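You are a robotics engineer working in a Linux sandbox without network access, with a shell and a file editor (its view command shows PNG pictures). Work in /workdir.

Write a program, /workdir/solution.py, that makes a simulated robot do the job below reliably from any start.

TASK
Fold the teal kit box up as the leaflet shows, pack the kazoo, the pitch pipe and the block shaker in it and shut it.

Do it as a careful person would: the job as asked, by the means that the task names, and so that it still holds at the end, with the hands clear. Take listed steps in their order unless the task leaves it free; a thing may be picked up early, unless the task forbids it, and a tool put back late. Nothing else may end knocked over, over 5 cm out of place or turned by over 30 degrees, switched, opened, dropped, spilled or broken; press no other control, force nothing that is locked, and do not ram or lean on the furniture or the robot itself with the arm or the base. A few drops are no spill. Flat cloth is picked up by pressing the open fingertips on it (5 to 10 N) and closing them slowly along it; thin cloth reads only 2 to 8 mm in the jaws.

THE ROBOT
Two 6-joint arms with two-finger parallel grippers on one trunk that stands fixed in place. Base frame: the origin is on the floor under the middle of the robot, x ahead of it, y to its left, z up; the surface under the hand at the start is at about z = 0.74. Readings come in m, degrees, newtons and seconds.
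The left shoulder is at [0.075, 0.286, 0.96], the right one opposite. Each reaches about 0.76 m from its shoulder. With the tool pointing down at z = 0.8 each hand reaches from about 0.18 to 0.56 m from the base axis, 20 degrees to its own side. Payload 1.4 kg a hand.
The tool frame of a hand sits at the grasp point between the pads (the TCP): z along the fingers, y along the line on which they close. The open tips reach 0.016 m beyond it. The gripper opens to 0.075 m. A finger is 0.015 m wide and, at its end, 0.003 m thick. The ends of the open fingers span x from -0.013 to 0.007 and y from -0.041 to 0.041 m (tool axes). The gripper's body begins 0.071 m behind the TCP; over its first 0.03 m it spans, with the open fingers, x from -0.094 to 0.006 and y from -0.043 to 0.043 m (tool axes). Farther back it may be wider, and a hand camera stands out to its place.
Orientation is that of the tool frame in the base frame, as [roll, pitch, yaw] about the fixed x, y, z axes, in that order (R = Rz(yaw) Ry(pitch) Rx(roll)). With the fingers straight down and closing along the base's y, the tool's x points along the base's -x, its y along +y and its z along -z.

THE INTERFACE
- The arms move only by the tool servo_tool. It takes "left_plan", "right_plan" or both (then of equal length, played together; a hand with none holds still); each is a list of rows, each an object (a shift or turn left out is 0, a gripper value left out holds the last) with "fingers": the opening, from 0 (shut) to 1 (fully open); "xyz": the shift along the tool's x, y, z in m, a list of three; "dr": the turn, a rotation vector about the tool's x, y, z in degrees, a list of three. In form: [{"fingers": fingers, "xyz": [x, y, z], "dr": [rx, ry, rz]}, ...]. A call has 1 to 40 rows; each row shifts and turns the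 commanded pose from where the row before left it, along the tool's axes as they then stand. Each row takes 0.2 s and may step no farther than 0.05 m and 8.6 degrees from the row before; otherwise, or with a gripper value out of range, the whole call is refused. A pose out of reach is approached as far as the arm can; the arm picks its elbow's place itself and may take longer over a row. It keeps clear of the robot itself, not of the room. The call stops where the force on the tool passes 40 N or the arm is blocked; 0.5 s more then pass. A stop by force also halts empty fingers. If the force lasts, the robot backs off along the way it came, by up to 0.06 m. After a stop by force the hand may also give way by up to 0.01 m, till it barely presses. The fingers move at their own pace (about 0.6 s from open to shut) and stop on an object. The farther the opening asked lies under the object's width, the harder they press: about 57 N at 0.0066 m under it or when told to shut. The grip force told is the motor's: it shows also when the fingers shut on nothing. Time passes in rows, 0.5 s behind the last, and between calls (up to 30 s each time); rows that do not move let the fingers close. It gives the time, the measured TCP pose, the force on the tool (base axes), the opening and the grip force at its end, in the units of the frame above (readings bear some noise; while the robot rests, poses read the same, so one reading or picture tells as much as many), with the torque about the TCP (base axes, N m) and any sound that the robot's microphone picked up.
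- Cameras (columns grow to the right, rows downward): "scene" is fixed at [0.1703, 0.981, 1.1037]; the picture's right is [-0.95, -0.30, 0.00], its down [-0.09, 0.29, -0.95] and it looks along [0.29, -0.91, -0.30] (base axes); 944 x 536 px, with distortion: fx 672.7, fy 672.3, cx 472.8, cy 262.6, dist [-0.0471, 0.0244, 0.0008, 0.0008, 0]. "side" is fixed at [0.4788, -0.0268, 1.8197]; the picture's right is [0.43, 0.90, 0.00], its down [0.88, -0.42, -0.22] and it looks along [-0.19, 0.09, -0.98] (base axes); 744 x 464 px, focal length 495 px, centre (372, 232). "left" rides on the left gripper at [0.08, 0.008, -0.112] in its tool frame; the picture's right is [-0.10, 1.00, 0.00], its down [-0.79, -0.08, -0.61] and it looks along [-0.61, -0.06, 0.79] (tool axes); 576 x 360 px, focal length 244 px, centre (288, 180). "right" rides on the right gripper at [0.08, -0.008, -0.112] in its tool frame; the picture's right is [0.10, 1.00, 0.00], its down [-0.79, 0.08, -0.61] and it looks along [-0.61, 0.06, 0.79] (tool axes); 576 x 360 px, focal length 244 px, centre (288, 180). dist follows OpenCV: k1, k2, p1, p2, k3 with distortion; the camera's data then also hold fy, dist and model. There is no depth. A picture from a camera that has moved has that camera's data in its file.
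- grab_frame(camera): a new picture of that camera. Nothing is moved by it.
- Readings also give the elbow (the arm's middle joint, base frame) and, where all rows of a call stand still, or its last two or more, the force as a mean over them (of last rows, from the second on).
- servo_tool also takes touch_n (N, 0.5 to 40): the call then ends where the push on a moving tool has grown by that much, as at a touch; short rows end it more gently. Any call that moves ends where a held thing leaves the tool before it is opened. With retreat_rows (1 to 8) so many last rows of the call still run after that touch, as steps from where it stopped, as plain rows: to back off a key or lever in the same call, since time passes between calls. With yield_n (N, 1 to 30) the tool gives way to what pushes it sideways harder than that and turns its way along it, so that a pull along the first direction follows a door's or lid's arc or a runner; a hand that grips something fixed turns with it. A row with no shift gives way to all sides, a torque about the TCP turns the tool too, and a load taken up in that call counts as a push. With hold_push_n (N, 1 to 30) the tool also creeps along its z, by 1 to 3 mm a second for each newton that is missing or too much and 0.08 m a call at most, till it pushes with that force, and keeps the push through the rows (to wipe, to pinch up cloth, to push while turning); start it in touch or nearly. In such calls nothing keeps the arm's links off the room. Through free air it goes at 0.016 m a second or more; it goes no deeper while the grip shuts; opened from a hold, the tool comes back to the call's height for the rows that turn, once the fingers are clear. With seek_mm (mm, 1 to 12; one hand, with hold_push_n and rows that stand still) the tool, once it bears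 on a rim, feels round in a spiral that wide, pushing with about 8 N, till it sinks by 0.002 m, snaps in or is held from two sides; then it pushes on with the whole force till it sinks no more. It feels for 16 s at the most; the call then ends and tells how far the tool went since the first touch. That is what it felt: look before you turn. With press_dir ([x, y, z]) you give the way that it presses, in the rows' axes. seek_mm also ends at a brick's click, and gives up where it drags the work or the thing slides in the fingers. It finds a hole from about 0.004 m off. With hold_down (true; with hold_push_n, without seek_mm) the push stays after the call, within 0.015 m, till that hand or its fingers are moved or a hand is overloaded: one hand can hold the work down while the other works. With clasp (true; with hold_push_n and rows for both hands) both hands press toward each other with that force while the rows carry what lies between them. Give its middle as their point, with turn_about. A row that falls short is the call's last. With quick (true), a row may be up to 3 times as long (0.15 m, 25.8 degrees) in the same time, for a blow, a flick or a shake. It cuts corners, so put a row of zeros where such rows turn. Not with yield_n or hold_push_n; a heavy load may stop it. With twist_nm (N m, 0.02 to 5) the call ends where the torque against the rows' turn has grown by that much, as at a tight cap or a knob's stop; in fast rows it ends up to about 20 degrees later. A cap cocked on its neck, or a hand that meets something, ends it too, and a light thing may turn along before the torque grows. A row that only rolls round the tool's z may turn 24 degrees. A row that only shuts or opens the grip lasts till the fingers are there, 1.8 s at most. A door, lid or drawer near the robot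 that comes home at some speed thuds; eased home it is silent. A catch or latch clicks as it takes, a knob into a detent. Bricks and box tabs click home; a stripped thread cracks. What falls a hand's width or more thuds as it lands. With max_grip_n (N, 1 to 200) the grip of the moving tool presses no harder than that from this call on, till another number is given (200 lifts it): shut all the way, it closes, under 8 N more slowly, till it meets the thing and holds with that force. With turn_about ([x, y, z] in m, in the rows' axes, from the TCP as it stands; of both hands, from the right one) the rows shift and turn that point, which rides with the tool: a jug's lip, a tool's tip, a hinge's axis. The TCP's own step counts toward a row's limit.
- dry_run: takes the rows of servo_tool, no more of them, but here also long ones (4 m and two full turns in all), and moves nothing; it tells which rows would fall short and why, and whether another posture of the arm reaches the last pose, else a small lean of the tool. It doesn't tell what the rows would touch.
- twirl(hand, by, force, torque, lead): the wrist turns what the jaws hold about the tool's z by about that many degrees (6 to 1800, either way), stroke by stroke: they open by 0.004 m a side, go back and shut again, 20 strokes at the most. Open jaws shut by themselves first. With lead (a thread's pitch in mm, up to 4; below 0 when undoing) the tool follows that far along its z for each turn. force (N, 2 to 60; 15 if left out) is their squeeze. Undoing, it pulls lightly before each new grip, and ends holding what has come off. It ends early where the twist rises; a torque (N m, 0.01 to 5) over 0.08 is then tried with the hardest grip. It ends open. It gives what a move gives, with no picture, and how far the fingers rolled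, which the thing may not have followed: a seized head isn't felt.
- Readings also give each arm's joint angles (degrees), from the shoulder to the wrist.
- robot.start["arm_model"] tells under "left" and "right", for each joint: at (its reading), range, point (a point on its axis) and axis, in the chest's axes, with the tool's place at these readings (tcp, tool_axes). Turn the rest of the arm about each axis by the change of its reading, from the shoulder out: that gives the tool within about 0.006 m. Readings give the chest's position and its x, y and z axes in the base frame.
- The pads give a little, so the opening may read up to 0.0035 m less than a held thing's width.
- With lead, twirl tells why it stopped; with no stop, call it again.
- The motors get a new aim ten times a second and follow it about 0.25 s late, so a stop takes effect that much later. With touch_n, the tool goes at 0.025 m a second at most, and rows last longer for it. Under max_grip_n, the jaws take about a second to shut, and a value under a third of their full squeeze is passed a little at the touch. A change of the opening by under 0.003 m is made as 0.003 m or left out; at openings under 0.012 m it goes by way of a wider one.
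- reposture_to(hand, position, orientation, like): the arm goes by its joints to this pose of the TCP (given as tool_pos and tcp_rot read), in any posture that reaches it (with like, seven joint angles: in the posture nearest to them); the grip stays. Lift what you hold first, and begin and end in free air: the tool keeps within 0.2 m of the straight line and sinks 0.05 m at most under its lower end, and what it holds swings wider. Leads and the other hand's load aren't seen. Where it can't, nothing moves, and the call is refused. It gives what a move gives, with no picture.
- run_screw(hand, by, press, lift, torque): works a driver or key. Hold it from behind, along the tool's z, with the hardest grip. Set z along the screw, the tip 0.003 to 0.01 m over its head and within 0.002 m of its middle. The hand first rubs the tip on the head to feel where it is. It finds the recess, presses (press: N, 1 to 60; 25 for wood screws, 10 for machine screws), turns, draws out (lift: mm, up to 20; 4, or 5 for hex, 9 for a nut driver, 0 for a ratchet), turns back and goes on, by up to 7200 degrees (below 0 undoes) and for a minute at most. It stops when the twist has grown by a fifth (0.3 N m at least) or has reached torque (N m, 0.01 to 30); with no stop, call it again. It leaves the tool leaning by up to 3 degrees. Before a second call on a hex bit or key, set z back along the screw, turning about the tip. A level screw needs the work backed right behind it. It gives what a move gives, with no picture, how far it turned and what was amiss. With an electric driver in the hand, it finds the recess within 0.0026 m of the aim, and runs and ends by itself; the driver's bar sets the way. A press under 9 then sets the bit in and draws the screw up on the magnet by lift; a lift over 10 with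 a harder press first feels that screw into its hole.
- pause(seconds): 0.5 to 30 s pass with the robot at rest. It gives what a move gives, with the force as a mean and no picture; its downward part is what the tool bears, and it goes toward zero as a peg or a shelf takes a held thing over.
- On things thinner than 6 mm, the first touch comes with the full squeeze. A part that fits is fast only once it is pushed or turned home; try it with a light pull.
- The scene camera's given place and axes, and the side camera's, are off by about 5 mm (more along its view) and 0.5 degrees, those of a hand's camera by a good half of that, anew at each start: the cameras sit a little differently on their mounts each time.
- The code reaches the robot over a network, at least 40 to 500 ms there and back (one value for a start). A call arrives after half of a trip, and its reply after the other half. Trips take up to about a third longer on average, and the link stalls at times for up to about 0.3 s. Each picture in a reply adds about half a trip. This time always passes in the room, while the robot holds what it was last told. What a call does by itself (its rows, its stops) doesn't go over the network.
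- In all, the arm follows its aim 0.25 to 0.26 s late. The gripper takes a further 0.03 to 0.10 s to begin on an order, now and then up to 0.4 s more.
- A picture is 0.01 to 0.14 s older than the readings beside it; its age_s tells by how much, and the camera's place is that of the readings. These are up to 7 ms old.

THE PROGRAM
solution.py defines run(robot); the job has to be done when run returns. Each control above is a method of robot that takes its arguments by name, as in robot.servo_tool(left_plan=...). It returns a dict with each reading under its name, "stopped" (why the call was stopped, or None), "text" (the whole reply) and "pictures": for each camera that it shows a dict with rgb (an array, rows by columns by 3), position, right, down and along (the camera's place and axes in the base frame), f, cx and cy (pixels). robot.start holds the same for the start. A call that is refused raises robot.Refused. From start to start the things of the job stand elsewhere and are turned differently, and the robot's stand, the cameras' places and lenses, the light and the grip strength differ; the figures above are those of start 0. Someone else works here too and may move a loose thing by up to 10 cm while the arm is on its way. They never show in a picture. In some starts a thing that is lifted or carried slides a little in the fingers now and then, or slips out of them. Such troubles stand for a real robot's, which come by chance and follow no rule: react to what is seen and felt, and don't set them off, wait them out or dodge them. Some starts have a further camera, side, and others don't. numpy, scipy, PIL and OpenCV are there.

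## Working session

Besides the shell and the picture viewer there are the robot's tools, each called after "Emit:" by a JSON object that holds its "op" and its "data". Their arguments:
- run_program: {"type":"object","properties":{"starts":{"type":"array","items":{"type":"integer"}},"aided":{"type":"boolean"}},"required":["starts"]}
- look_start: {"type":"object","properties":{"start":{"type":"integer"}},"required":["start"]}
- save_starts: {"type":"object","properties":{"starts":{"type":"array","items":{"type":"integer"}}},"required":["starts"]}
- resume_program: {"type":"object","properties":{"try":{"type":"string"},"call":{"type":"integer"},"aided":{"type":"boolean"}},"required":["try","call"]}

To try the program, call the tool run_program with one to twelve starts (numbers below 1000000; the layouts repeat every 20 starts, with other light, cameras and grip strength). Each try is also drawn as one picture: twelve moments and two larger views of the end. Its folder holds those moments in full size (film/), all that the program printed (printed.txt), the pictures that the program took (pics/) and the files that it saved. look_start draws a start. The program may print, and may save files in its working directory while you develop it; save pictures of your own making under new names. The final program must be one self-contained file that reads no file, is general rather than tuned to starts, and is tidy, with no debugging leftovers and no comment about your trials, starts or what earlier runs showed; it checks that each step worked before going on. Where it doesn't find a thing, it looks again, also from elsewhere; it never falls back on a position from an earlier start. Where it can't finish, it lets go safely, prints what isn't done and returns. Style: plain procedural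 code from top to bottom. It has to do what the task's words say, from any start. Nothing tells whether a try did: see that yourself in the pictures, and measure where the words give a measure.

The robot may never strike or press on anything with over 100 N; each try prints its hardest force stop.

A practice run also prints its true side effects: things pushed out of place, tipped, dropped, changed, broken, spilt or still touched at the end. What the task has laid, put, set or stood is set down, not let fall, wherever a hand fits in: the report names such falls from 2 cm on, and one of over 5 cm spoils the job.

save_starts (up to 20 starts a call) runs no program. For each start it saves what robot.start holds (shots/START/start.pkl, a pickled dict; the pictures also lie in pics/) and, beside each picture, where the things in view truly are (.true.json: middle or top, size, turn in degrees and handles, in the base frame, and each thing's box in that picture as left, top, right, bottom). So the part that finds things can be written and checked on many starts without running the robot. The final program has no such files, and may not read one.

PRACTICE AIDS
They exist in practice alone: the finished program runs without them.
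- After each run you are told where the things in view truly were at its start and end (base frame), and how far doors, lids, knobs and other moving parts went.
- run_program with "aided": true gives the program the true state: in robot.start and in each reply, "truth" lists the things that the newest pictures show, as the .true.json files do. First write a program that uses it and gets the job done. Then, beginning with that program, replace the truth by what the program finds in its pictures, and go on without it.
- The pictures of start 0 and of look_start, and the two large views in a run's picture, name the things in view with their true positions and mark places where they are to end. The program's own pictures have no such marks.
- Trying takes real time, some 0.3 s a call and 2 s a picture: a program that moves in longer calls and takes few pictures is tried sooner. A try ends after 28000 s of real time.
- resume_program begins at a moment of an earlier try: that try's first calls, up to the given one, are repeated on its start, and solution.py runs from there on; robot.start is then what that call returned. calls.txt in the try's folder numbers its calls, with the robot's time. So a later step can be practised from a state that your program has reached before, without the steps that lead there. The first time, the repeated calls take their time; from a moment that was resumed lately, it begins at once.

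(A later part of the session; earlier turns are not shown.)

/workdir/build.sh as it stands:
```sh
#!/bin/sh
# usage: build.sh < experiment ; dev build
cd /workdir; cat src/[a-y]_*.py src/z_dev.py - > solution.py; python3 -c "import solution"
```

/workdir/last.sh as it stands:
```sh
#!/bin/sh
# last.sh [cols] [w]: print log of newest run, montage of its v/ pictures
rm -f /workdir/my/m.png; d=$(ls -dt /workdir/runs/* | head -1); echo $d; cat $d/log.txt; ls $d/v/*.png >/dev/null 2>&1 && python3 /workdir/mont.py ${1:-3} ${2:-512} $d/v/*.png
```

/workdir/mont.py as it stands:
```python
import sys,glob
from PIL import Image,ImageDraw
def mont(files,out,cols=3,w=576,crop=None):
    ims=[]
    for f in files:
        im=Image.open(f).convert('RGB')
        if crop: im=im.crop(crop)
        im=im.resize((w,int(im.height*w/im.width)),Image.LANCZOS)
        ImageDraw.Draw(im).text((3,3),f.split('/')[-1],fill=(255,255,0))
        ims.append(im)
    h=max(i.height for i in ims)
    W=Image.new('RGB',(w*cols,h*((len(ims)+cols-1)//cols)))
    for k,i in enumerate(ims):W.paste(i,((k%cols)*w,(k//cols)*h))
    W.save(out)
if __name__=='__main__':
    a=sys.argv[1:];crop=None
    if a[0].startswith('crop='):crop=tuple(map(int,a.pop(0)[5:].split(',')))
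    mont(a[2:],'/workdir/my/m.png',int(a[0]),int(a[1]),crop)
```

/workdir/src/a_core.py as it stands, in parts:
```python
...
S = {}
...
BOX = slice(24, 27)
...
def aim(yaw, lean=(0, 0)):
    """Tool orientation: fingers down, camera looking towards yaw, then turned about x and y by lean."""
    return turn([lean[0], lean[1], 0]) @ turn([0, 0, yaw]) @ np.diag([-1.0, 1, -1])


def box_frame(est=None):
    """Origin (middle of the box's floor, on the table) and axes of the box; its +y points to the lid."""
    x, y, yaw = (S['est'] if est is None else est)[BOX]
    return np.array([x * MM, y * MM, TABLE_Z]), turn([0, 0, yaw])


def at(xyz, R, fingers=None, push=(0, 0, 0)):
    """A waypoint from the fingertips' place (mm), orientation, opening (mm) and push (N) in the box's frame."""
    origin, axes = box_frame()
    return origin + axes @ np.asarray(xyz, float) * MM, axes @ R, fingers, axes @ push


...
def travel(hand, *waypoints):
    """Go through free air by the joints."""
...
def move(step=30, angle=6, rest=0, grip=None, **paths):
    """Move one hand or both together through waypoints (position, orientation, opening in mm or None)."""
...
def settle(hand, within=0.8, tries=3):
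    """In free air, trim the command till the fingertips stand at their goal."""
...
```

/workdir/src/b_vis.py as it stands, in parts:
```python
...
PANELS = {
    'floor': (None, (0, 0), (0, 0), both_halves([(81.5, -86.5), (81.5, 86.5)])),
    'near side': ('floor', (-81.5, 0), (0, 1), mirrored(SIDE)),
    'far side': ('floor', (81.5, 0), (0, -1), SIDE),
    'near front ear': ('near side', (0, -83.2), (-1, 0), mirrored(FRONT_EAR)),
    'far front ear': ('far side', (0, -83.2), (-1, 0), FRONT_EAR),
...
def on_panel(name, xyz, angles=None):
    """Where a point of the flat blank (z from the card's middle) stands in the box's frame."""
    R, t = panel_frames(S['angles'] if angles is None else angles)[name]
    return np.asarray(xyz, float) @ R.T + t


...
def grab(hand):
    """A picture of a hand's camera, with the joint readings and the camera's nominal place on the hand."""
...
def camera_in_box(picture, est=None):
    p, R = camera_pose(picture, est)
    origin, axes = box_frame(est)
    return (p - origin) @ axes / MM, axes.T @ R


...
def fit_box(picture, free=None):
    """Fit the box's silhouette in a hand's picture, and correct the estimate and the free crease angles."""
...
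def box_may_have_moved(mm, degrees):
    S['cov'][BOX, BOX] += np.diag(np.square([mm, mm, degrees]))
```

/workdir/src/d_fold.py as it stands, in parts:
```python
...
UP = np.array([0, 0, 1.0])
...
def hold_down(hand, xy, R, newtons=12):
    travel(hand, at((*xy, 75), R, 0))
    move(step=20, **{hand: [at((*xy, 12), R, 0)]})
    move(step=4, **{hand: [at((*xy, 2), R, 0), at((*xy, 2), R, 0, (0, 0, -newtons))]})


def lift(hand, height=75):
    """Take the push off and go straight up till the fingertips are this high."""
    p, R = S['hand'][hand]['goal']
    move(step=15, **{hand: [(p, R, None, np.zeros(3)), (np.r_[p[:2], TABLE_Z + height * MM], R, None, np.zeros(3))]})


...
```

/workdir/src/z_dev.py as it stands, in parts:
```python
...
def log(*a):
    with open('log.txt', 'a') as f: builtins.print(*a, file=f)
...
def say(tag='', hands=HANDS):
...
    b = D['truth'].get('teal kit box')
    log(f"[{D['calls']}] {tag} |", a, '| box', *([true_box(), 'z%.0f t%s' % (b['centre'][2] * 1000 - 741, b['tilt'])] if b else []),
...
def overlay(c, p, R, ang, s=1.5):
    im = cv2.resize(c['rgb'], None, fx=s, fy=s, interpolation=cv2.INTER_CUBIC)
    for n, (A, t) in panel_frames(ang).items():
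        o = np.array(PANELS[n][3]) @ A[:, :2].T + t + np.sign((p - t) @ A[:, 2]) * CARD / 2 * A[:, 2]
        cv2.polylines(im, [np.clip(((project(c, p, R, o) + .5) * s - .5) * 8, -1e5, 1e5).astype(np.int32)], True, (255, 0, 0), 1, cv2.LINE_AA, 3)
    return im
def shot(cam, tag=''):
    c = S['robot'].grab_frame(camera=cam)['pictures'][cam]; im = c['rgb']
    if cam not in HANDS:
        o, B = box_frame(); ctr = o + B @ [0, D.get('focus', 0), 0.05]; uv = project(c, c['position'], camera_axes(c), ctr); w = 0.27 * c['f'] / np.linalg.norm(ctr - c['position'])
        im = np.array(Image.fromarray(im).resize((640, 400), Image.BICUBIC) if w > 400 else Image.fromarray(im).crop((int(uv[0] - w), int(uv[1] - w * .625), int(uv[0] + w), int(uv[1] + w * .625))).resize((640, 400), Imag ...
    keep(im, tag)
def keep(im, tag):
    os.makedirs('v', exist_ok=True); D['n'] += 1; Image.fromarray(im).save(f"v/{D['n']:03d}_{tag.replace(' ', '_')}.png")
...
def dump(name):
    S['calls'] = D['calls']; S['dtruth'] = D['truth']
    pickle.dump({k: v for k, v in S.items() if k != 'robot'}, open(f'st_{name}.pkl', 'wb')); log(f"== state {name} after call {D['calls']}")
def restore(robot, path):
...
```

```bash
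cd /workdir && cat src/b_vis.py src/d_fold.py src/z_dev.py
```

```text
# ---------------------------------------------------------------- the box's shape

def both_halves(half):
    return half + [(-x, y) for x, y in half[::-1]]


def mirrored(outline):
    return [(-x, y) for x, y in outline[::-1]]


CARD = 3.0
SIDE = [(81.5, -83.2), (126.6, -83.2), (126.6, 83.2), (81.5, 83.2)]
FRONT_EAR = [(84.5, -83.2), (84.5, -140.8), (114.5, -140.8), (125.6, -121), (125.6, -83.2)]
BACK_EAR = [(84.5, 83.2), (125.6, 83.2), (125.6, 114), (114.5, 134), (84.5, 134)]
WING = [(77, 136.5), (86, 139.5), (96, 147.5), (105, 160), (113.5, 178), (113.5, 274), (77, 288)]
# Each panel of the flat blank, in mm: the panel that it hangs on, a point and the axis of its crease, its outline.
PANELS = {
    'floor': (None, (0, 0), (0, 0), both_halves([(81.5, -86.5), (81.5, 86.5)])),
    'near side': ('floor', (-81.5, 0), (0, 1), mirrored(SIDE)),
    'far side': ('floor', (81.5, 0), (0, -1), SIDE),
    'near front ear': ('near side', (0, -83.2), (-1, 0), mirrored(FRONT_EAR)),
    'far front ear': ('far side', (0, -83.2), (-1, 0), FRONT_EAR),
    'near back ear': ('near side', (0, 83.2), (1, 0), mirrored(BACK_EAR)),
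    'far back ear': ('far side', (0, 83.2), (1, 0), BACK_EAR),
    'front wall': ('floor', (0, -86.5), (-1, 0), both_halves([(83, -131.7), (83, -86.5)])),
    'wall top': ('front wall', (0, -131.7), (-1, 0), both_halves([(79, -138.4), (79, -131.7)])),
    'inner wall': ('wall top', (0, -138.4), (-1, 0), both_halves(
        [(27.5, -180.8), (29.5, -183.4), (60.5, -183.4), (62.5, -180.8), (76.5, -180.8), (79, -138.4)])),
    'back wall': ('floor', (0, 86.5), (1, 0), both_halves([(81.5, 86.5), (81.5, 131.6)])),
    'lid': ('back wall', (0, 131.6), (1, 0), both_halves([(77, 131.6), (77, 295.2)])),
    'near wing': ('lid', (-77, 0), (0, 1), mirrored(WING)),
    'far wing': ('lid', (77, 0), (0, -1), WING),
    'lid flap': ('lid', (0, 295.2), (1, 0), both_halves([(72.5, 295.2), (60, 331.2)])),
}


def panel_frames(angles):
    """For each panel the rotation and shift that take it from the flat blank to its folded place."""
    frames = {}
    for name, (parent, point, axis, _) in PANELS.items():
        R0, t0 = frames.get(parent, (np.eye(3), np.array([0, 0, CARD / 2])))
        R, p = turn(np.array([*axis, 0]) * angles.get(name, 0)), np.array([*point, 0])
        frames[name] = R0 @ R, R0 @ (p - R @ p) + t0
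    return frames


def on_panel(name, xyz, angles=None):
    """Where a point of the flat blank (z from the card's middle) stands in the box's frame."""
    R, t = panel_frames(S['angles'] if angles is None else angles)[name]
    return np.asarray(xyz, float) @ R.T + t


def rim_samples(spacing=4.0):
    """Points along every panel's outline, with the outline's direction and the panel's number."""
    points, ways, owners = [], [], []
    for number, panel in enumerate(PANELS.values()):
        outline = np.array(panel[3], float)
        for a, b in zip(outline, np.roll(outline, -1, 0)):
            n = int(np.linalg.norm(b - a) / spacing)
            for i in range(n):
                points.append([*(a + (b - a) * (i + 0.5) / n), 0])
                ways.append([*unit(b - a), 0])
                owners.append(number)
    return np.array(points), np.array(ways), np.array(owners)


RIM, RIM_WAY, RIM_OWNER = rim_samples()


# ---------------------------------------------------------------- pictures

def camera_axes(picture):
    return Rotation.from_matrix(np.array([picture['right'], picture['down'], picture['along']]).T).as_matrix()


def project(picture, p, R, points):
    """Pixels of points for a camera at p with the axes R."""
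    q = (points - p) @ R
    xy = q[..., :2] / np.maximum(q[..., 2:], 1e-6)
    if 'dist' in picture:
        k1, k2 = picture['dist'][:2]
        r2 = np.minimum((xy ** 2).sum(-1, keepdims=True), 1.5)
        xy = xy * (1 + k1 * r2 + k2 * r2 ** 2)
    return xy * [picture['f'], picture.get('fy', picture['f'])] + [picture['cx'] - 0.5, picture['cy'] - 0.5]


def sample(image, pixels):
    return map_coordinates(image, [pixels[..., 1], pixels[..., 0]], order=1, mode='nearest')


def tealness(rgb):
    """How far each pixel leans to teal: in grey levels, and as a share of its brightness."""
    r, g, b = cv2.GaussianBlur(rgb.astype(np.float32), (0, 0), 0.7).transpose(2, 0, 1)
    return (g + b) / 2 - r, 2 * (np.minimum(g, b) - r) / (g + b + 30)


def grab(hand):
    """A picture of a hand's camera, with the joint readings and the camera's nominal place on the hand."""
    picture = dict(S['robot'].grab_frame(camera=hand)['pictures'][hand])
    p, R = read_pose(hand)
    picture.update(hand=hand, q=read_joints(hand), gap=S['reply'][hand + '_finger_gap'] / MM,
                   mount=(R.T @ (picture['position'] - p), R.T @ camera_axes(picture)))
    return picture


def camera_on_hand(picture, est):
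    cal = est[CAL[picture['hand']]]
    return picture['mount'][0] + cal[6:9] * MM, turn(cal[9:12]) @ picture['mount'][1]


def camera_pose(picture, est=None):
    """True place (m) and axes of a hand's camera in the base frame."""
    est = S['est'] if est is None else est
    hand, q = picture['hand'], picture['q']
    p, R = forward(hand, q + offsets(hand, q, est))[:2]
    shift, axes = camera_on_hand(picture, est)
    return p + R @ shift, R @ axes


def camera_in_box(picture, est=None):
    p, R = camera_pose(picture, est)
    origin, axes = box_frame(est)
    return (p - origin) @ axes / MM, axes.T @ R


def slopes(function):
    """Jacobian of a function of the estimate."""
    value = function(S['est'])
    return np.array([(function(S['est'] + 0.01 * e) - value) / 0.01 for e in np.eye(len(S['est']))]).T


def find_tip(rgb, near, half=20, zoom=4):
    """Pixel of a fingertip's apex: the top of the grey finger against the coloured card."""
    u, v = np.round(near).astype(int) - half
    patch = cv2.resize(rgb[v:v + 2 * half, u:u + 2 * half].astype(np.float32), None, fx=zoom, fy=zoom,
                       interpolation=cv2.INTER_CUBIC)
    colour = patch[..., 1:].mean(2) - patch[..., 0]
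    card = np.median(colour[:6 * zoom])
    count, labels, stats, _ = cv2.connectedComponentsWithStats((colour < card / 2).astype(np.uint8))
    if card < 25 or count < 2:
        return None
    finger = 1 + np.argmax(stats[1:, 4] * (stats[1:, 1] + stats[1:, 3] == len(patch)))
    top = stats[finger, 1]
    columns = np.nonzero(labels[top:top + 2 * zoom] == finger)[1]
    if top < 3 or np.ptp(columns) > 8 * zoom:
        return None
    return np.array([u + (columns.mean() + 0.5) / zoom, v + top / zoom]) - 0.5


def learn_mount(picture):
    """Correct the camera's place on the hand by where the open fingertips show."""
    half = (picture['gap'] / 2 + 1.5) * MM
    apexes = np.array([[0.0065, -half, 0.015], [0.0065, half, 0.015]])

    def expected(est):
        return project(picture, *camera_on_hand(picture, est), apexes).ravel()

    seen = [find_tip(picture['rgb'], pixel) for pixel in expected(S['est']).reshape(2, 2)]
    if any(pixel is None for pixel in seen):
        return False
    J, surprise = slopes(expected), np.ravel(seen) - expected(S['est'])
    spread = J @ S['cov'] @ J.T + 0.4 ** 2 * np.eye(4)
    if surprise @ np.linalg.solve(spread, surprise) > 25:
        return False
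    gain = S['cov'] @ J.T @ np.linalg.inv(spread)
    S['est'] = S['est'] + gain @ surprise
    S['cov'] = S['cov'] - gain @ J @ S['cov']
    return True


def outline_matches(picture, maps, p, R, angles, reach):
    """Points of the box's silhouette, their normals in the picture, and how far along these the teal ends."""
    level, share = maps
    height, width = level.shape
    points, ways = np.zeros_like(RIM), np.zeros_like(RIM)
    covered = np.zeros((height, width), np.uint8)
    for number, (name, (A, t)) in enumerate(panel_frames(angles).items()):
        face = np.sign((p - t) @ A[:, 2]) * CARD / 2 * A[:, 2] + t
        mine = RIM_OWNER == number
        points[mine], ways[mine] = RIM[mine] @ A.T + face, RIM_WAY[mine] @ A.T * np.sign((p - t) @ A[:, 2])
        corners = np.array(PANELS[name][3]) @ A[:, :2].T + face
        cv2.fillPoly(covered, [np.clip(project(picture, p, R, corners) * 8, -1e5, 1e5).astype(np.int32)], 1, shift=3)
    pixels = project(picture, p, R, points)
    along = project(picture, p, R, points + 0.1 * ways) - pixels
    normals = np.c_[-along[:, 1], along[:, 0]] / (np.linalg.norm(along, axis=1, keepdims=True) + 1e-12)
    keep = (pixels > 3).all(1) & (pixels < [width - 4, height - 4]).all(1) & ((points - p) @ R[:, 2] > 20)
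    for distance in (2.5, 5):
        keep &= sample(covered.astype(np.float32), pixels + distance * normals) < 0.1
    points, pixels, normals, owners = points[keep], pixels[keep], normals[keep], RIM_OWNER[keep]
    steps = np.arange(-reach - 3, reach + 3.01, 0.5)
    lines = pixels[:, None] + steps[None, :, None] * normals[:, None]
    levels, shares, reds = sample(level, lines), sample(share, lines), sample(picture['rgb'][..., 0].astype(np.float32), lines)
    drop = levels[:, 4:-8] - levels[:, 8:-4]
    score = drop * ((shares[:, :-12] > 0.25) & (shares[:, 12:] < 0.12) & (reds[:, 12:] > 70))
    score *= np.exp(-0.5 * (steps[6:-6] / reach) ** 2)
    rows, best = np.arange(len(score)), np.clip(score.argmax(1), 1, score.shape[1] - 2)
    a, b, c = drop[rows, best - 1], drop[rows, best], drop[rows, best + 1]
    shifts = steps[6:-6][best] + 0.5 * np.clip(0.5 * (a - c) / np.minimum(a - 2 * b + c, -1e-3), -1, 1)
    found = score[rows, best] > 8
    return points[found], normals[found], shifts[found], owners[found]


def fit_box(picture, free=None):
    """Fit the box's silhouette in a hand's picture, and correct the estimate and the free crease angles."""
    free = free or {}
    p0, R0 = camera_in_box(picture)

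    def view(est):
        p, R = camera_in_box(picture, est)
        return np.r_[p, turn_of(R @ R0.T)]

    H = slopes(view)
    view_cov = H @ S['cov'] @ H.T + np.diag(np.square([1.2, 1.2, 0.8, 0.2, 0.2, 0.2]))
    prior = np.diag(np.r_[np.zeros(6), 1 / np.square(list(free.values()))])
    prior[:6, :6] = np.linalg.inv(view_cov)
    maps, x = tealness(picture['rgb']), np.zeros(6 + len(free))
    for reach in (40, 30, 20, 12, 8, 5, 4, 3, 3):
        p, R = p0 + x[:3], turn(x[3:6]) @ R0
        angles = {**S['angles'], **{name: S['angles'].get(name, 0) + d for name, d in zip(free, x[6:])}}
        points, normals, shifts, owners = outline_matches(picture, maps, p, R, angles, reach)
        if len(points) < 20:
            return 0
        motions = [-np.tile(e, (len(points), 1)) for e in np.eye(3)]
        motions += [-np.radians(np.cross(e, points - p)) for e in np.eye(3)]
        frames = panel_frames(angles)
        for name in free:
            A, t = frames[name]
            moves = np.array([hangs_on(other, name) for other in PANELS])[owners]
            motions.append(np.radians(np.cross(A[:, :2] @ PANELS[name][2], points - A[:, :2] @ PANELS[name][1] - t)) * moves[:, None])
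        pixels = project(picture, p, R, points)
        J = np.array([((project(picture, p, R, points + 0.01 * m) - pixels) * normals).sum(1) / 0.01 for m in motions]).T
        scale, change = max(0.6, reach / 4), np.zeros(len(x))
        for k in range(5):
            weights = (1 / (1 + ((shifts - J @ change) / scale) ** 2) ** 2 if k else np.full(len(J), 0.25)) / (2 * scale) ** 2
            information = J.T @ (J * weights[:, None]) + prior
            change = np.linalg.solve(information, J.T @ (weights * shifts) - prior @ x)
        x += change
    good = int((abs(shifts - J @ change) < 1).sum())
    S['fit'] = (p0 + x[:3], turn(x[3:6]) @ R0, good, len(J), x)
    if good < 50 or good < 0.5 * len(J):
        return 0
    gain = S['cov'] @ H.T @ prior[:6, :6]
    S['est'] = S['est'] + gain @ x[:6]
    S['cov'] = S['cov'] - gain @ (view_cov - np.linalg.inv(information)[:6, :6]) @ gain.T
    S['angles'].update({name: S['angles'].get(name, 0) + d for name, d in zip(free, x[6:])})
    return good


def hangs_on(panel, crease):
    return panel is not None and (panel == crease or hangs_on(PANELS[panel][0], crease))


def box_may_have_moved(mm, degrees):
    S['cov'][BOX, BOX] += np.diag(np.square([mm, mm, degrees]))


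# ---------------------------------------------------------------- folding

UP = np.array([0, 0, 1.0])
STANDS = 76          # degrees at which a well creased flap stays; the card springs back from anything more
# Flaps that one hand raises from the table: the crease that it works at, and the middle of the flap's free edge.
FLAPS = {'near side': ('near side', (-126.6, 0)), 'far side': ('far side', (126.6, 0)),
         'inner wall': ('wall top', (0, -180.8)), 'lid flap': ('lid flap', (0, 331.2)),
         'near wing': ('near wing', (-113.5, 226)), 'far wing': ('far wing', (113.5, 226))}


def angle(*names):
    return sum(S['angles'].get(name, 0) for name in names)


def pinch(hand, name, yaw, inside, roll, last_gap=None, seconds=0):
    """Pin the panel with one fingertip, inside mm from the flap's crease, and raise the flap with the other.

    The outer pad takes the flap's edge and the hand rolls about the inner fingertip. With last_gap the
    fingers then close that far, which lays the flap over, and keep it so for some seconds.
    """
    crease, middle = FLAPS[name]
    axis = np.array([*PANELS[crease][2], 0.0])
    inward = np.cross(axis, UP)
    tip = np.array([*middle, 2.0])
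    tip += inward * ((np.array([*PANELS[crease][1], 0]) - tip) @ inward + inside)
    edge = on_panel(name, (*middle, -CARD / 2))
    span = (tip - edge) @ inward
    wide = min(75, max(span, inside) + 7)
    press, free = (0, 0, -P['N']), (0, 0, 0)

    def pose(rolled, gap, z=0, push=press, order=None):
        Q = turn(axis * rolled)
        return at(tip + z * UP - Q @ inward * gap / 2, Q @ aim(yaw), gap if order is None else order, push)

    def note(tag):
        y = box_frame()[1].T @ tip_pose(hand)[1][:, 1]; y *= np.sign(y @ inward); r = -np.degrees(np.arcsin(y[2]))
        e = on_panel(name, (*middle, -CARD / 2), true_angles()); g = S['reply'][hand + '_finger_gap'] * 1000
        xi = e @ inward + (g - (e[2] - 3) * np.sin(np.radians(r))) / np.cos(np.radians(r))
        say(f'   {tag} roll {r:.1f} a {xi - np.array([*PANELS[crease][1], 0]) @ inward:.1f}/{inside:.0f} s {(e[2] - 3) * np.cos(np.radians(r)) - (xi - e @ inward) * np.sin(np.radians(r)):.1f}', [hand])

    move(step=15, **{hand: [pose(-3, wide, edge[2] + 20, free), pose(-3, wide, 7, free)]})
    settle(hand)
    move(step=4, **{hand: [pose(-2.5, wide, 0, free), pose(-2.5, wide)]})
    if last_gap is None:
        shrink = np.radians(roll) * (edge[2] + 0.2 * inside) * inside / (span - inside + 8)
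        order = span - shrink - 9
        move(grip=P['G'], rest=2, **{hand: [pose(-2.5, span, order=order)]})
        note('closed')
        move(angle=3, **{hand: [pose(-4.5, span, order=order)] * (2 if edge[2] < 5 else 0) + [pose(roll * s, span - shrink * s ** 1.5, order=order) for s in (0.25, 0.5, 0.75, 1)]})
    else:
        move(grip=14, angle=4, step=1.6, rest=1, **{hand: [pose(-2, span), pose(-2, span - 9), pose(roll, max(span - 20, last_gap)), pose(roll, last_gap)]})
    if seconds:
        S['reply'] = S['robot'].pause(seconds=seconds)
    note(f'r{roll} g{last_gap}')
    move(step=15, **{hand: [pose(roll, wide), pose(0, wide), pose(0, wide, 0, free), pose(0, wide, 65, free)]})


P = {'N': 26, 'G': 6}


def raise_flap(hand, name, yaw, goal=STANDS):
    """Work a flap up, stroke by stroke, till it stays at the goal's angle."""
    crease, middle = FLAPS[name]
    creases = list(dict.fromkeys([crease, name]))
    length = abs(np.cross([*PANELS[crease][2], 0], UP)[:2] @ (np.array(middle) - PANELS[crease][1]))
    for _ in range(9):
        box_may_have_moved(3, 0.7)
        n = fit_box(grab(hand), {c: 20 / len(creases) for c in creases})
        now = angle(*creases)
        say(f'{name} seen {now:.1f} n{n}/{S["fit"][3]}', [])
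        room = 68 - length * np.cos(np.radians(now))
        if now >= goal:
            return
        if now < 41:
            pinch(hand, name, yaw, min(18 if now < 6 else 28, room), 32, seconds=4)
            expected = 20 if now < 6 else now + 15
        elif now < 60:
            pinch(hand, name, yaw, min(room, 0.75 * length), 29, 0.45 * length, 4)
            expected = 70
        else:
            pinch(hand, name, yaw, min(room, 0.95 * length), 29, 0.55 * length, 12)
            expected = 79
        S['angles'].update({c: expected / len(creases) for c in creases})
    raise Failed(f'the {name} does not stay up')


def hold_down(hand, xy, R, newtons=12):
    travel(hand, at((*xy, 75), R, 0))
    move(step=20, **{hand: [at((*xy, 12), R, 0)]})
    move(step=4, **{hand: [at((*xy, 2), R, 0), at((*xy, 2), R, 0, (0, 0, -newtons))]})


def lift(hand, height=75):
    """Take the push off and go straight up till the fingertips are this high."""
    p, R = S['hand'][hand]['goal']
    move(step=15, **{hand: [(p, R, None, np.zeros(3)), (np.r_[p[:2], TABLE_Z + height * MM], R, None, np.zeros(3))]})


def fold_ear(hand, name, R):
    """Sweep an ear round with the shut fingers, well past its place, and keep it there till it sets."""
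    across, along = np.sign(np.mean(PANELS[name][3], 0))
    crease_y = PANELS[name][1][1]

    def pose(degrees, clear=0, z=31):
        folded = {**S['angles'], name: degrees}
        point = on_panel(name, (across * (81.5 + z), crease_y + along * 30, -7 - clear), folded)
        return at(point + 6 * R[:, 0] * -1, R, 0)

    start = angle(name)
    above = pose(start, 10)
    travel(hand, (above[0] + 0.04 * UP, *above[1:]))
    move(step=10, **{hand: [above]})
    move(step=6, **{hand: [pose(degrees) for degrees in np.linspace(start, 140, 14)]})
    S['reply'] = S['robot'].pause(seconds=10)
    say(f'   ear {name}', [hand])
    move(step=10, **{hand: [pose(degrees) for degrees in (125, 110, 95, 80)] + [pose(72, 5)]})
    lift(hand)
    S['angles'][name] = 78


# ---------------------------------------------------------------- DEV ONLY
import pickle, os, re, builtins
from PIL import Image, ImageDraw
np.set_printoptions(precision=1, suppress=True, linewidth=200)
TN = {'left side': 'near side', 'right side': 'far side', 'left front ear': 'near front ear', 'right front ear': 'far front ear',
      'left back ear': 'near back ear', 'right back ear': 'far back ear', 'left lid wing': 'near wing', 'right lid wing': 'far wing'}
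SHORT = {'near side': 'nS', 'far side': 'fS', 'near front ear': 'nFE', 'far front ear': 'fFE', 'near back ear': 'nBE', 'far back ear': 'fBE',
         'front wall': 'FW', 'wall top': 'WT', 'inner wall': 'IW', 'back wall': 'BW', 'lid': 'L', 'near wing': 'nW', 'far wing': 'fW', 'lid flap': 'LF'}
D = {'n': 0, 'truth': {}, 'calls': 0}
def log(*a):
    with open('log.txt', 'a') as f: builtins.print(*a, file=f)
class Spy:
    def __init__(s, robot): s.r = robot; s.start = robot.start; s.Refused = robot.Refused; s.see(robot.start)
    def see(s, r):
        D['fresh'] = set()
        for t in r.get('truth') or []:
            n = t['name'].replace('teal kit box ', ''); D['truth'][TN.get(n, n)] = t; D['fresh'].add(TN.get(n, n))
    def __getattr__(s, k):
        def f(**kw):
            r = getattr(s.r, k)(**kw); D['calls'] += 1; s.see(r)
            for l in r['text'].splitlines():
                if any(w in l for w in ('sound', 'click', 'heard', 'thud')): log('   SOUND', l)
            return r
        return f
def true_angles(): return {n: t['now'] for n, t in D['truth'].items() if 'now' in t}
def true_box():
    b = D['truth']['teal kit box']; return np.array([b['centre'][0] * 1000, b['centre'][1] * 1000, b['yaw']])
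def say(tag='', hands=HANDS):
    a = ' '.join(f"{SHORT[n]}{'' if n in D['fresh'] else '?'}={v:.1f}" for n, v in true_angles().items() if abs(v) > 0.25) if D['truth'] else ''
    b = D['truth'].get('teal kit box')
    log(f"[{D['calls']}] {tag} |", a, '| box', *([true_box(), 'z%.0f t%s' % (b['centre'][2] * 1000 - 741, b['tilt'])] if b else []),
        *[f"| {h[0]} {tip_in_box(h)} g{S['reply'][h + '_finger_gap'] * 1000:.1f}/{S['reply'][h + '_grasp_force']:.0f} F{np.array(S['reply'][h + '_force']) @ box_frame()[1]}" for h in hands])
def overlay(c, p, R, ang, s=1.5):
    im = cv2.resize(c['rgb'], None, fx=s, fy=s, interpolation=cv2.INTER_CUBIC)
    for n, (A, t) in panel_frames(ang).items():
        o = np.array(PANELS[n][3]) @ A[:, :2].T + t + np.sign((p - t) @ A[:, 2]) * CARD / 2 * A[:, 2]
        cv2.polylines(im, [np.clip(((project(c, p, R, o) + .5) * s - .5) * 8, -1e5, 1e5).astype(np.int32)], True, (255, 0, 0), 1, cv2.LINE_AA, 3)
    return im
def shot(cam, tag=''):
    c = S['robot'].grab_frame(camera=cam)['pictures'][cam]; im = c['rgb']
    if cam not in HANDS:
        o, B = box_frame(); ctr = o + B @ [0, D.get('focus', 0), 0.05]; uv = project(c, c['position'], camera_axes(c), ctr); w = 0.27 * c['f'] / np.linalg.norm(ctr - c['position'])
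        im = np.array(Image.fromarray(im).resize((640, 400), Image.BICUBIC) if w > 400 else Image.fromarray(im).crop((int(uv[0] - w), int(uv[1] - w * .625), int(uv[0] + w), int(uv[1] + w * .625))).resize((640, 400), Image.BICUBIC))
    keep(im, tag)
def keep(im, tag):
    os.makedirs('v', exist_ok=True); D['n'] += 1; Image.fromarray(im).save(f"v/{D['n']:03d}_{tag.replace(' ', '_')}.png")
def start_no(): return int(re.search(r'start(\d+)', os.getcwd()).group(1))
def dump(name):
    S['calls'] = D['calls']; S['dtruth'] = D['truth']
    pickle.dump({k: v for k, v in S.items() if k != 'robot'}, open(f'st_{name}.pkl', 'wb')); log(f"== state {name} after call {D['calls']}")
def restore(robot, path):
    S.update(pickle.load(open(path, 'rb'))); D['calls'] = S.get('calls', 99); D['truth'] = S.get('dtruth', {}); S['robot'] = Spy(robot); [S['hand'][h].setdefault('push', np.zeros(3)) for h in HANDS]
def dev_begin(robot):
    begin(Spy(robot)); S['est'][BOX] = true_box()
    f = f'/workdir/my/cal_{start_no()}.pkl'
    if os.path.exists(f):
        S['est'], S['cov'] = pickle.load(open(f, 'rb'))
        for h in HANDS: take_up(h)
        park('right'); park('left')
        return
    park('right'); 
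    for h, views in (('left', [((-20, 60, 190), aim(0), 75), ((-20, 20, 90), aim(0, (0, 10)), 75), ((0, 120, 120), aim(-70), 75), ((0, 60, 100), aim(60), 75), ((30, 150, 130), aim(-20, (10, 15)), 75)]),
                     ('right', [((-10, -60, 190), aim(40), 75), ((0, -60, 90), aim(60, (10, 0)), 75), ((-20, -20, 110), aim(100, (20, 0)), 75), ((-20, -90, 110), aim(10, (10, 10)), 75)])):
        for v in views:
            travel(h, reachable(h, *v)); c = grab(h); m = learn_mount(c); g = fit_box(c); log(h, m, g, S['fit'][3], S['fit'][4], S['est'][CAL[h]], S['est'][BOX])
        park(h)
    pickle.dump((S['est'], S['cov']), open(f, 'wb'))
def park(h):
    sg = 1 if h == 'left' else -1; p, R = S['hand'][h]['goal']
    travel(h, *([(np.r_[p[:2], 0.83], R, None, np.zeros(3))] if p[2] < 0.82 else []), (np.array([0.3, sg * 0.38, 0.94]), aim(sg * 15), 0, np.zeros(3)))
def reachable(h, xyz, R, f=None):
    p, R, f, F = at(xyz, R, f); out = unit(np.r_[(p - S['arm'][h]['point'][0])[:2], 0])
    for t in range(0, 70, 3):
        Q = turn(np.cross(out, [0, 0, 1]) * t) @ R
        if joints_for(h, p, turn(np.cross(out, [0, 0, 1]) * -4) @ Q, S['hand'][h]['q'])[1] < 0.0005: return p, Q, f, F
    raise Failed('no reach')
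def run(robot):
    import traceback
    try: exp(robot)
    except Exception as e:
        log('ERR', repr(e), [f'{f.name}:{f.line[:70]}' for f in traceback.extract_tb(e.__traceback__)[1:-1]][:4])
        try: say('end'); shot('scene', 'err')
        except Exception: pass
def finger(xyz, R, gap, toward, cmd=None, push=(0, 0, 0)):
    y = R[:, 1] * np.sign(R[:, 1] @ toward)
    return at(np.array(xyz, float) - y * gap / 2, R, gap if cmd is None else cmd, push)
def stiff(h):
    q = read_joints(h); qc = inverse(h, *S['hand'][h]['command'], q)[0]
    p, R, pts, ax = forward(h, q); F = np.array(S['reply'][h + '_force']); T = np.array(S['reply'][h + '_ft_torque'])
    tau = np.cross(ax, p - pts) @ F + ax @ T
    log('   dq', (qc - q).round(2).tolist(), 'tau', tau.round(2).tolist(), 'K', -tau / np.radians(qc - q))
```

```bash
cd /workdir && cat exp.py; ls runs | tail -5; ./last.sh 3 512; ls runs/020_start13 runs/020_start13/v
```

```text
def exp(robot):
    dev_begin(robot)
    travel('left', at((-70, 0, 70), aim(-90), 70))
    raise_flap('left', 'near side', -90); dump('near')
    travel('left', at((70, 0, 70), aim(-90), 70))
    raise_flap('left', 'far side', -90); shot('left', 'sides'); shot('scene', 'sides'); dump('sides')
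    hold_down('left', (0, 70), aim(-70, (-20, 0)))
    for name, yaw in (('near front ear', 67), ('far front ear', 105)):
        fold_ear('right', name, aim(yaw, (10, -8))); say(name); shot('right', name)
    shot('left', 'front ears'); dump('fears')
016_start13
017_start13
018_start13
019_start13
020_start13
/workdir/runs/020_start13
[4] near side seen 0.3 n140/142 |  | box [365. 103.  -3.] z0 t0
[10]    closed roll -1.7 a 16.2/18 s -1.2 |  | box [364. 103.  -3.] z0 t0 | l [-99.2   3.   -1. ] g61.4/9 F[-1.6 -0.8 28.3]
[12]    r32 gNone roll 32.1 a 17.7/18 s -32.3 | nS=5.4 | box [364. 103.  -3.] z0 t0 | l [-90.9   2.2  17.3] g53.8/0 F[-1.8 -0.7 24.9]
[14] near side seen 5.9 n123/124 | nS=5.4 | box [364. 103.  -3.] z1 t0
[19]    closed roll -1.6 a 14.5/18 s 3.0 | nS=5.5 | box [363. 103.  -3.] z0 t0 | l [-99.7   4.6  -1.5] g59.5/9 F[-3.9 -1.2 28.3]
[21]    r32 gNone roll 32.7 a 9.5/18 s 2.1 | nS=45.5 | box [363. 103.  -3.] z0 t0 | l [-92.4   4.   17. ] g51.5/1 F[-2.4 -1.4 24.6]
[23] near side seen 20.7 n120/123 | nS=22.2 | box [364. 103.  -3.] z1 t0
[29]    closed roll -1.3 a 30.0/26 s 15.8 | nS=22.2 | box [363. 103.  -3.] z0 t0 | l [-95.3   1.3  -1.7] g72.0/3 F[-2.8  0.9 27.8]
[31]    r32 gNone roll 32.1 a 22.2/26 s 15.3 | nS=72.9 | box [362. 103.  -3.] z0 t0 | l [-82.1   0.4  17.1] g53.1/0 F[-1.2 -0.8 24.8]
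[33] near side seen 37.1 n125/126 | nS=39.2 | box [363. 103.  -3.] z1 t0
[39]    closed roll -1.5 a 28.8/28 s 27.6 | nS=39.2 | box [361. 103.  -3.] z0 t0 | l [-90.1   1.2  -1.8] g64.0/5 F[-2.  -0.2 28.4]
[41]    r32 gNone roll 31.5 a 28.0/28 s 24.0 | nS=95.5 | box [361. 103.  -3.] z0 t0 | l [-73.4   0.1  14.3] g44.2/0 F[-0.7 -2.  24.2]
[43] near side seen 52.0 n128/128 | nS=53.8 | box [361. 103.  -3.] z1 t0
[50]    r29 g20.294999999999998 roll 30.8 a 36.6/34 s 24.0 | nS=135.7 nFE=-2.7 nBE=-2.7 | box [360. 103.  -4.] z0 t0 | l [-62.1   2.7   8.1] g20.5/5 F[-0.4 -2.2 24.5]
[52] near side seen 77.6 n115/120 | nS=79.2 nFE=-1.1 nBE=-1.1 | box [360. 103.  -4.] z1 t0
== state near after call 52
[54] far side seen -0.6 n120/123 | nS=79.2 nFE=-1.1 nBE=-1.1 | box [360. 103.  -4.] z1 t0
[60]    closed roll -3.2 a 18.2/18 s 0.5 | nS=79.2 nFE=-1.1 nBE=-1.1 | box [362. 103.  -3.] z0 t0 | l [91.1  0.4 -2.7] g63.4/21 F[ 3.8 -3.  26.7]
[62]    r32 gNone roll 30.7 a 16.8/18 s -32.4 | nS=79.2 nFE=-1.1 fS=2.7 nBE=-1.1 | box [362. 103.  -3.] z0 t0 | l [84.9  2.1  8.5] g52.8/0 F[ 0.9 -0.2 27.5]
[64] far side seen 2.4 n125/125 | nS=79.2 nFE=-1.1 fS=2.7 nBE=-1.1 | box [362. 103.  -3.] z0 t0
[70]    closed roll -3.2 a 18.0/18 s 3.1 | nS=79.1 nFE=-1.1 fS=3.3 nBE=-1.1 | box [363. 103.  -3.] z0 t0 | l [90.7 -0.7 -3.2] g63.0/21 F[ 7.2 -4.5 26.8]
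[72]    r32 gNone roll 30.9 a 12.7/18 s -23.3 | nS=79.1 nFE=-1.1 fS=12.7 nBE=-1.1 | box [362. 103.  -3.] z0 t0 | l [86.   1.3  8.2] g52.5/0 F[ 1.6 -0.2 25.8]
[74] far side seen 11.5 n103/116 | nS=79.1 nFE=-1.1 fS=12.7 nBE=-1.1 | box [362. 103.  -3.] z1 t0
[80]    closed roll -3.1 a 25.2/24 s 10.7 | nS=79.1 nFE=-1.1 fS=12.7 nBE=-1.1 | box [363. 103.  -3.] z0 t0 | l [86.7  1.  -3.4] g69.1/5 F[ 2.1  0.2 26. ]
[82]    r32 gNone roll 29.9 a 22.6/24 s 13.0 | nS=79.1 nFE=-1.1 fS=66.4 nBE=-1.1 | box [363. 103.  -3.] z0 t0 | l [75.2  2.2  8.9] g56.0/5 F[ 0.2  0.9 27.7]
[84] far side seen 34.2 n116/120 | nS=79.1 nFE=-1.1 fS=35.9 nBE=-1.1 | box [363. 103.  -3.] z1 t0
[90]    closed roll -3.2 a 32.5/28 s 27.6 | nS=79.1 nFE=-1.1 fS=35.9 nBE=-1.1 | box [365. 103.  -3.] z0 t0 | l [85.5  0.7 -3.4] g68.5/5 F[ 3.  -2.1 27.2]
[92]    r32 gNone roll 29.8 a 27.8/28 s 23.9 | nS=79.1 nFE=-1.1 fS=91.5 nBE=-1.1 | box [365. 103.  -3.] z0 t0 | l [67.2  1.6  6.4] g46.1/0 F[-0.1 -0.3 29.3]
[94] far side seen 49.4 n123/125 | nS=79.1 nFE=-1.1 fS=51.5 nBE=-1.1 | box [365. 103.  -3.] z0 t0
[101]    r29 g20.294999999999998 roll 28.6 a 41.1/34 s 22.0 | nS=79.1 nFE=-1.1 fS=138.0 nBE=-1.1 fFE=-7.3 fBE=-7.3 | box [366. 103.  -3.] z0 t0 | l [53.5  1.1  0.3] g21.8/4 F[-0.2  1.4 27.3]
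[103] far side seen 78.2 n107/108 | nS=79.1 nFE=-1.1 fS=79.9 nBE=-1.1 | box [366. 103.  -3.] z1 t0
== state sides after call 105
[112]    ear near front ear | nS=106.5 nFE=1.3 WT=0.3 IW=1.0 fS=79.9 nBE=-1.1 | box [366. 103.  -3.] z0 t0 | r [-75.9 -82.7  34.3] g0.0/39 F[-3.2 -4.6  1.4]
[114] near front ear | nS=79.2 nFE=1.2 WT=0.3 IW=1.0 fS=79.9 nBE=-1.1 | box [367. 103.  -3.] z0 t0 | l [-2.8 73.7  2.2] g0.0/0 F[ 0.8  0.2 17.3] | r [-64.3 -97.3  74.9] g0.0/38 F[-0.4 -0.7 -2.6]
[119]    ear far front ear | nS=79.2 FW=0.4 nFE=1.2 WT=0.4 IW=1.1 fS=79.9 nBE=-1.1 fFE=0.9 | box [366. 103.  -3.] z0 t0 | r [ 64.  -61.2  38.3] g0.0/39 F[-3.2 -4.5 -0.2]
[121] far front ear | nS=79.2 FW=0.4 nFE=1.2 WT=0.4 IW=1.1 fS=79.9 nBE=-1.1 fFE=0.9 | box [366. 103.  -3.] z0 t0 | l [-2.9 73.7  2.2] g0.0/0 F[ 0.3 -0.8 16. ] | r [ 62.2 -98.5  74.5] g0.0/40 F[-1.  -0.2 -2.1]
== state fears after call 123
runs/020_start13:
calls.txt
film
film.png
log.txt
pics
printed.txt
solution.py
st_fears.pkl
st_near.pkl
st_sides.pkl
v

runs/020_start13/v:
001_sides.png
002_sides.png
003_near_front_ear.png
004_far_front_ear.png
005_front_ears.png
```

View /workdir/my/m.png

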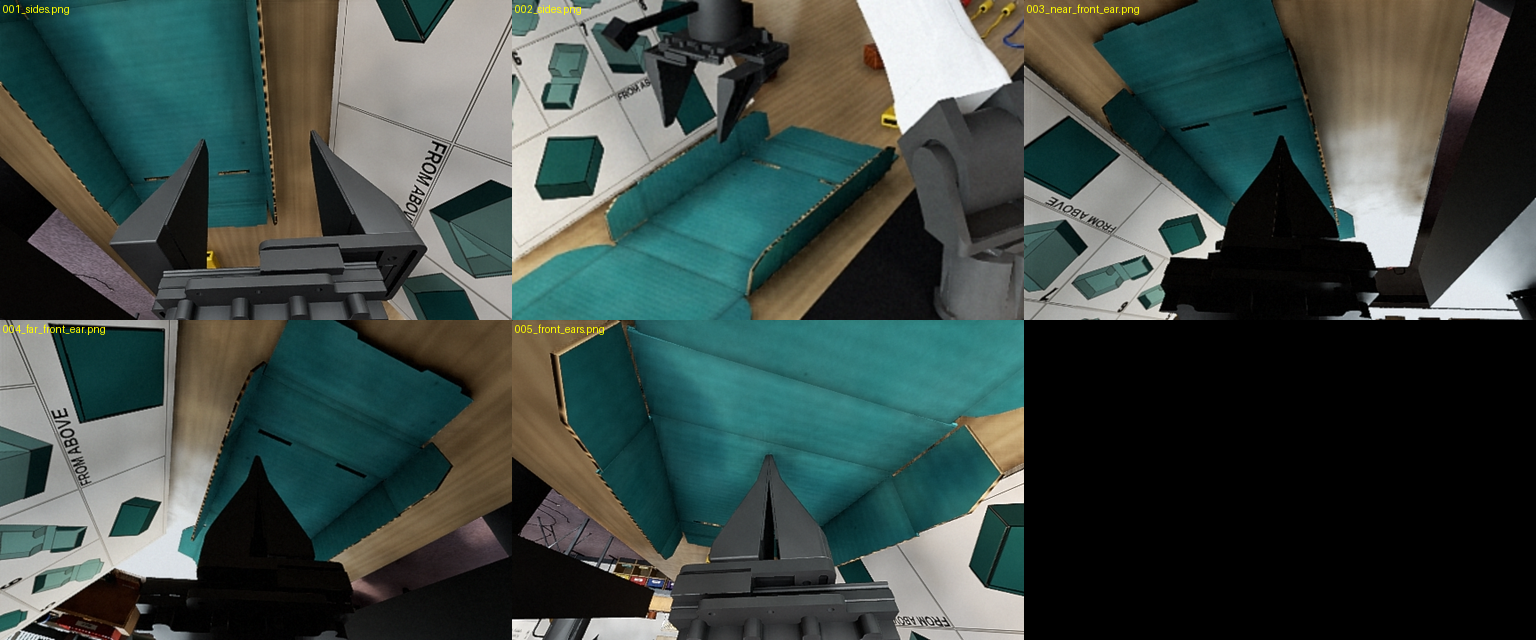

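View /workdir/runs/020_start13/film.png

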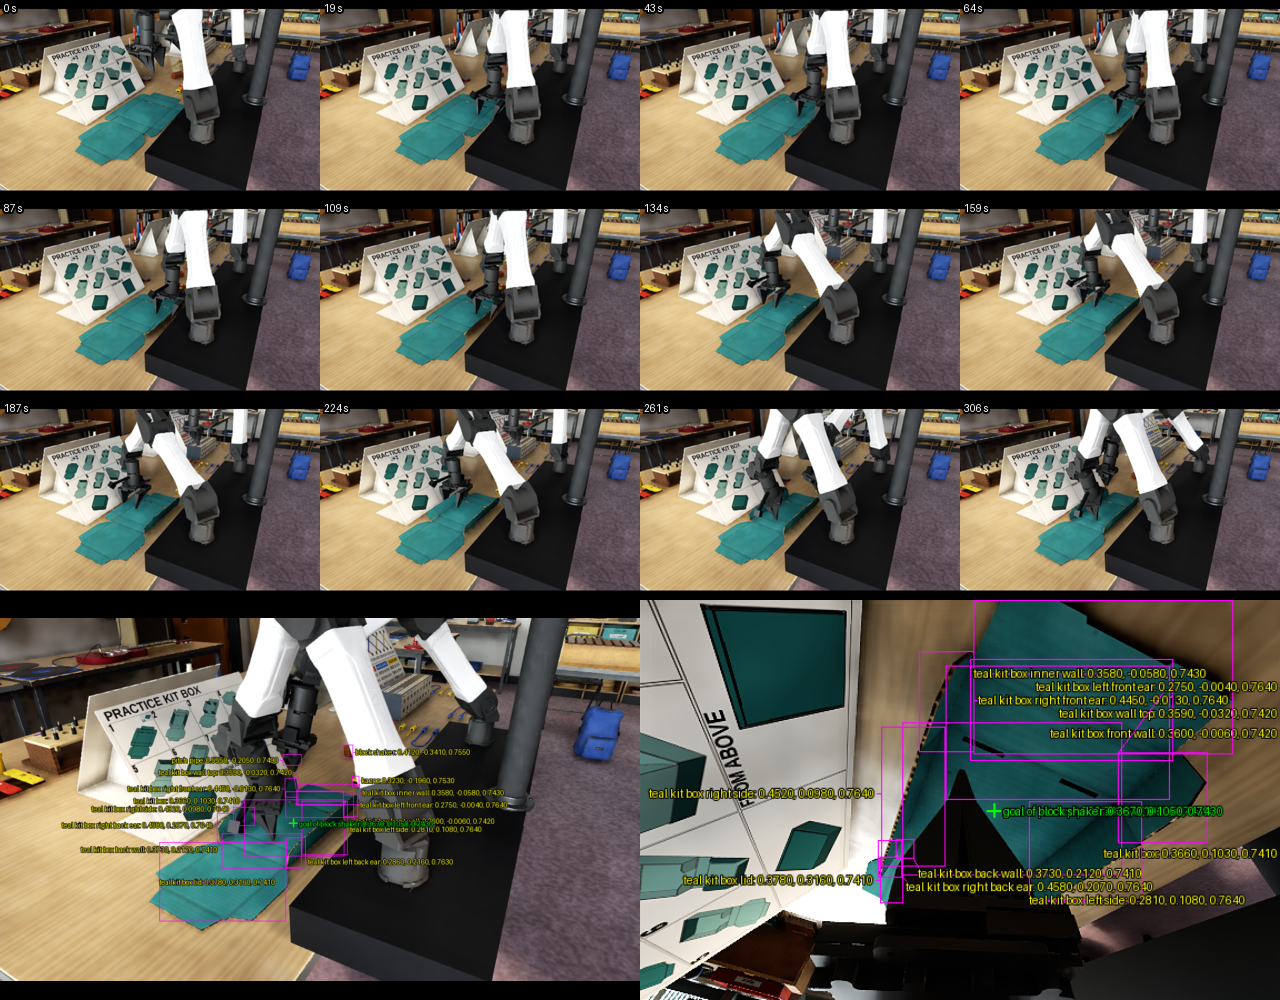

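```bash
cd /workdir && cat > exp.py <<'E'
def exp(robot):
    restore(robot, '/workdir/runs/020_start13/st_sides.pkl')
    hold_down('left', (0, 70), aim(-70, (-20, 0))); dump('held')
    R = aim(67, (10, -8)); hand = 'right'; name = 'near front ear'
    travel(hand, at((-60, -120, 110), R, 0))
    c = grab(hand); keep(overlay(c, *camera_in_box(c), S['angles']), 'pre'); box_may_have_moved(2, 0.5)
    log('fit', fit_box(c), S['fit'][3:], S['est'][BOX]); keep(overlay(c, *camera_in_box(c), S['angles']), 'post')
    across, along = np.sign(np.mean(PANELS[name][3], 0)); crease_y = PANELS[name][1][1]
    def pose(degrees, clear=0, z=14):
        point = on_panel(name, (across * (81.5 + z), crease_y + along * 40, -7 - clear), {**S['angles'], name: degrees})
        return at(point, R, 0)
    above = pose(0, 12)
    travel(hand, (above[0] + 0.06 * UP, *above[1:])); move(step=10, **{hand: [above]}); settle(hand); say('down', [hand]); shot(hand, 'down')
    for d in (0, 10, 20, 35, 50, 70, 90, 110, 130):
        move(step=5, **{hand: [pose(d)]}); say(f'd{d} cmd {(pose(d)[0] - box_frame()[0]) @ box_frame()[1] * 1000}', [hand])
        if d in (20, 50, 90): shot(hand, f'd{d}')
    S['reply'] = S['robot'].pause(seconds=10); say('held', [hand])
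    move(step=10, **{hand: [pose(d) for d in (110, 90, 70)]}); lift(hand); shot(hand, 'end'); say('end')
E
./build.sh < exp.py
```

```text
(no output)
```

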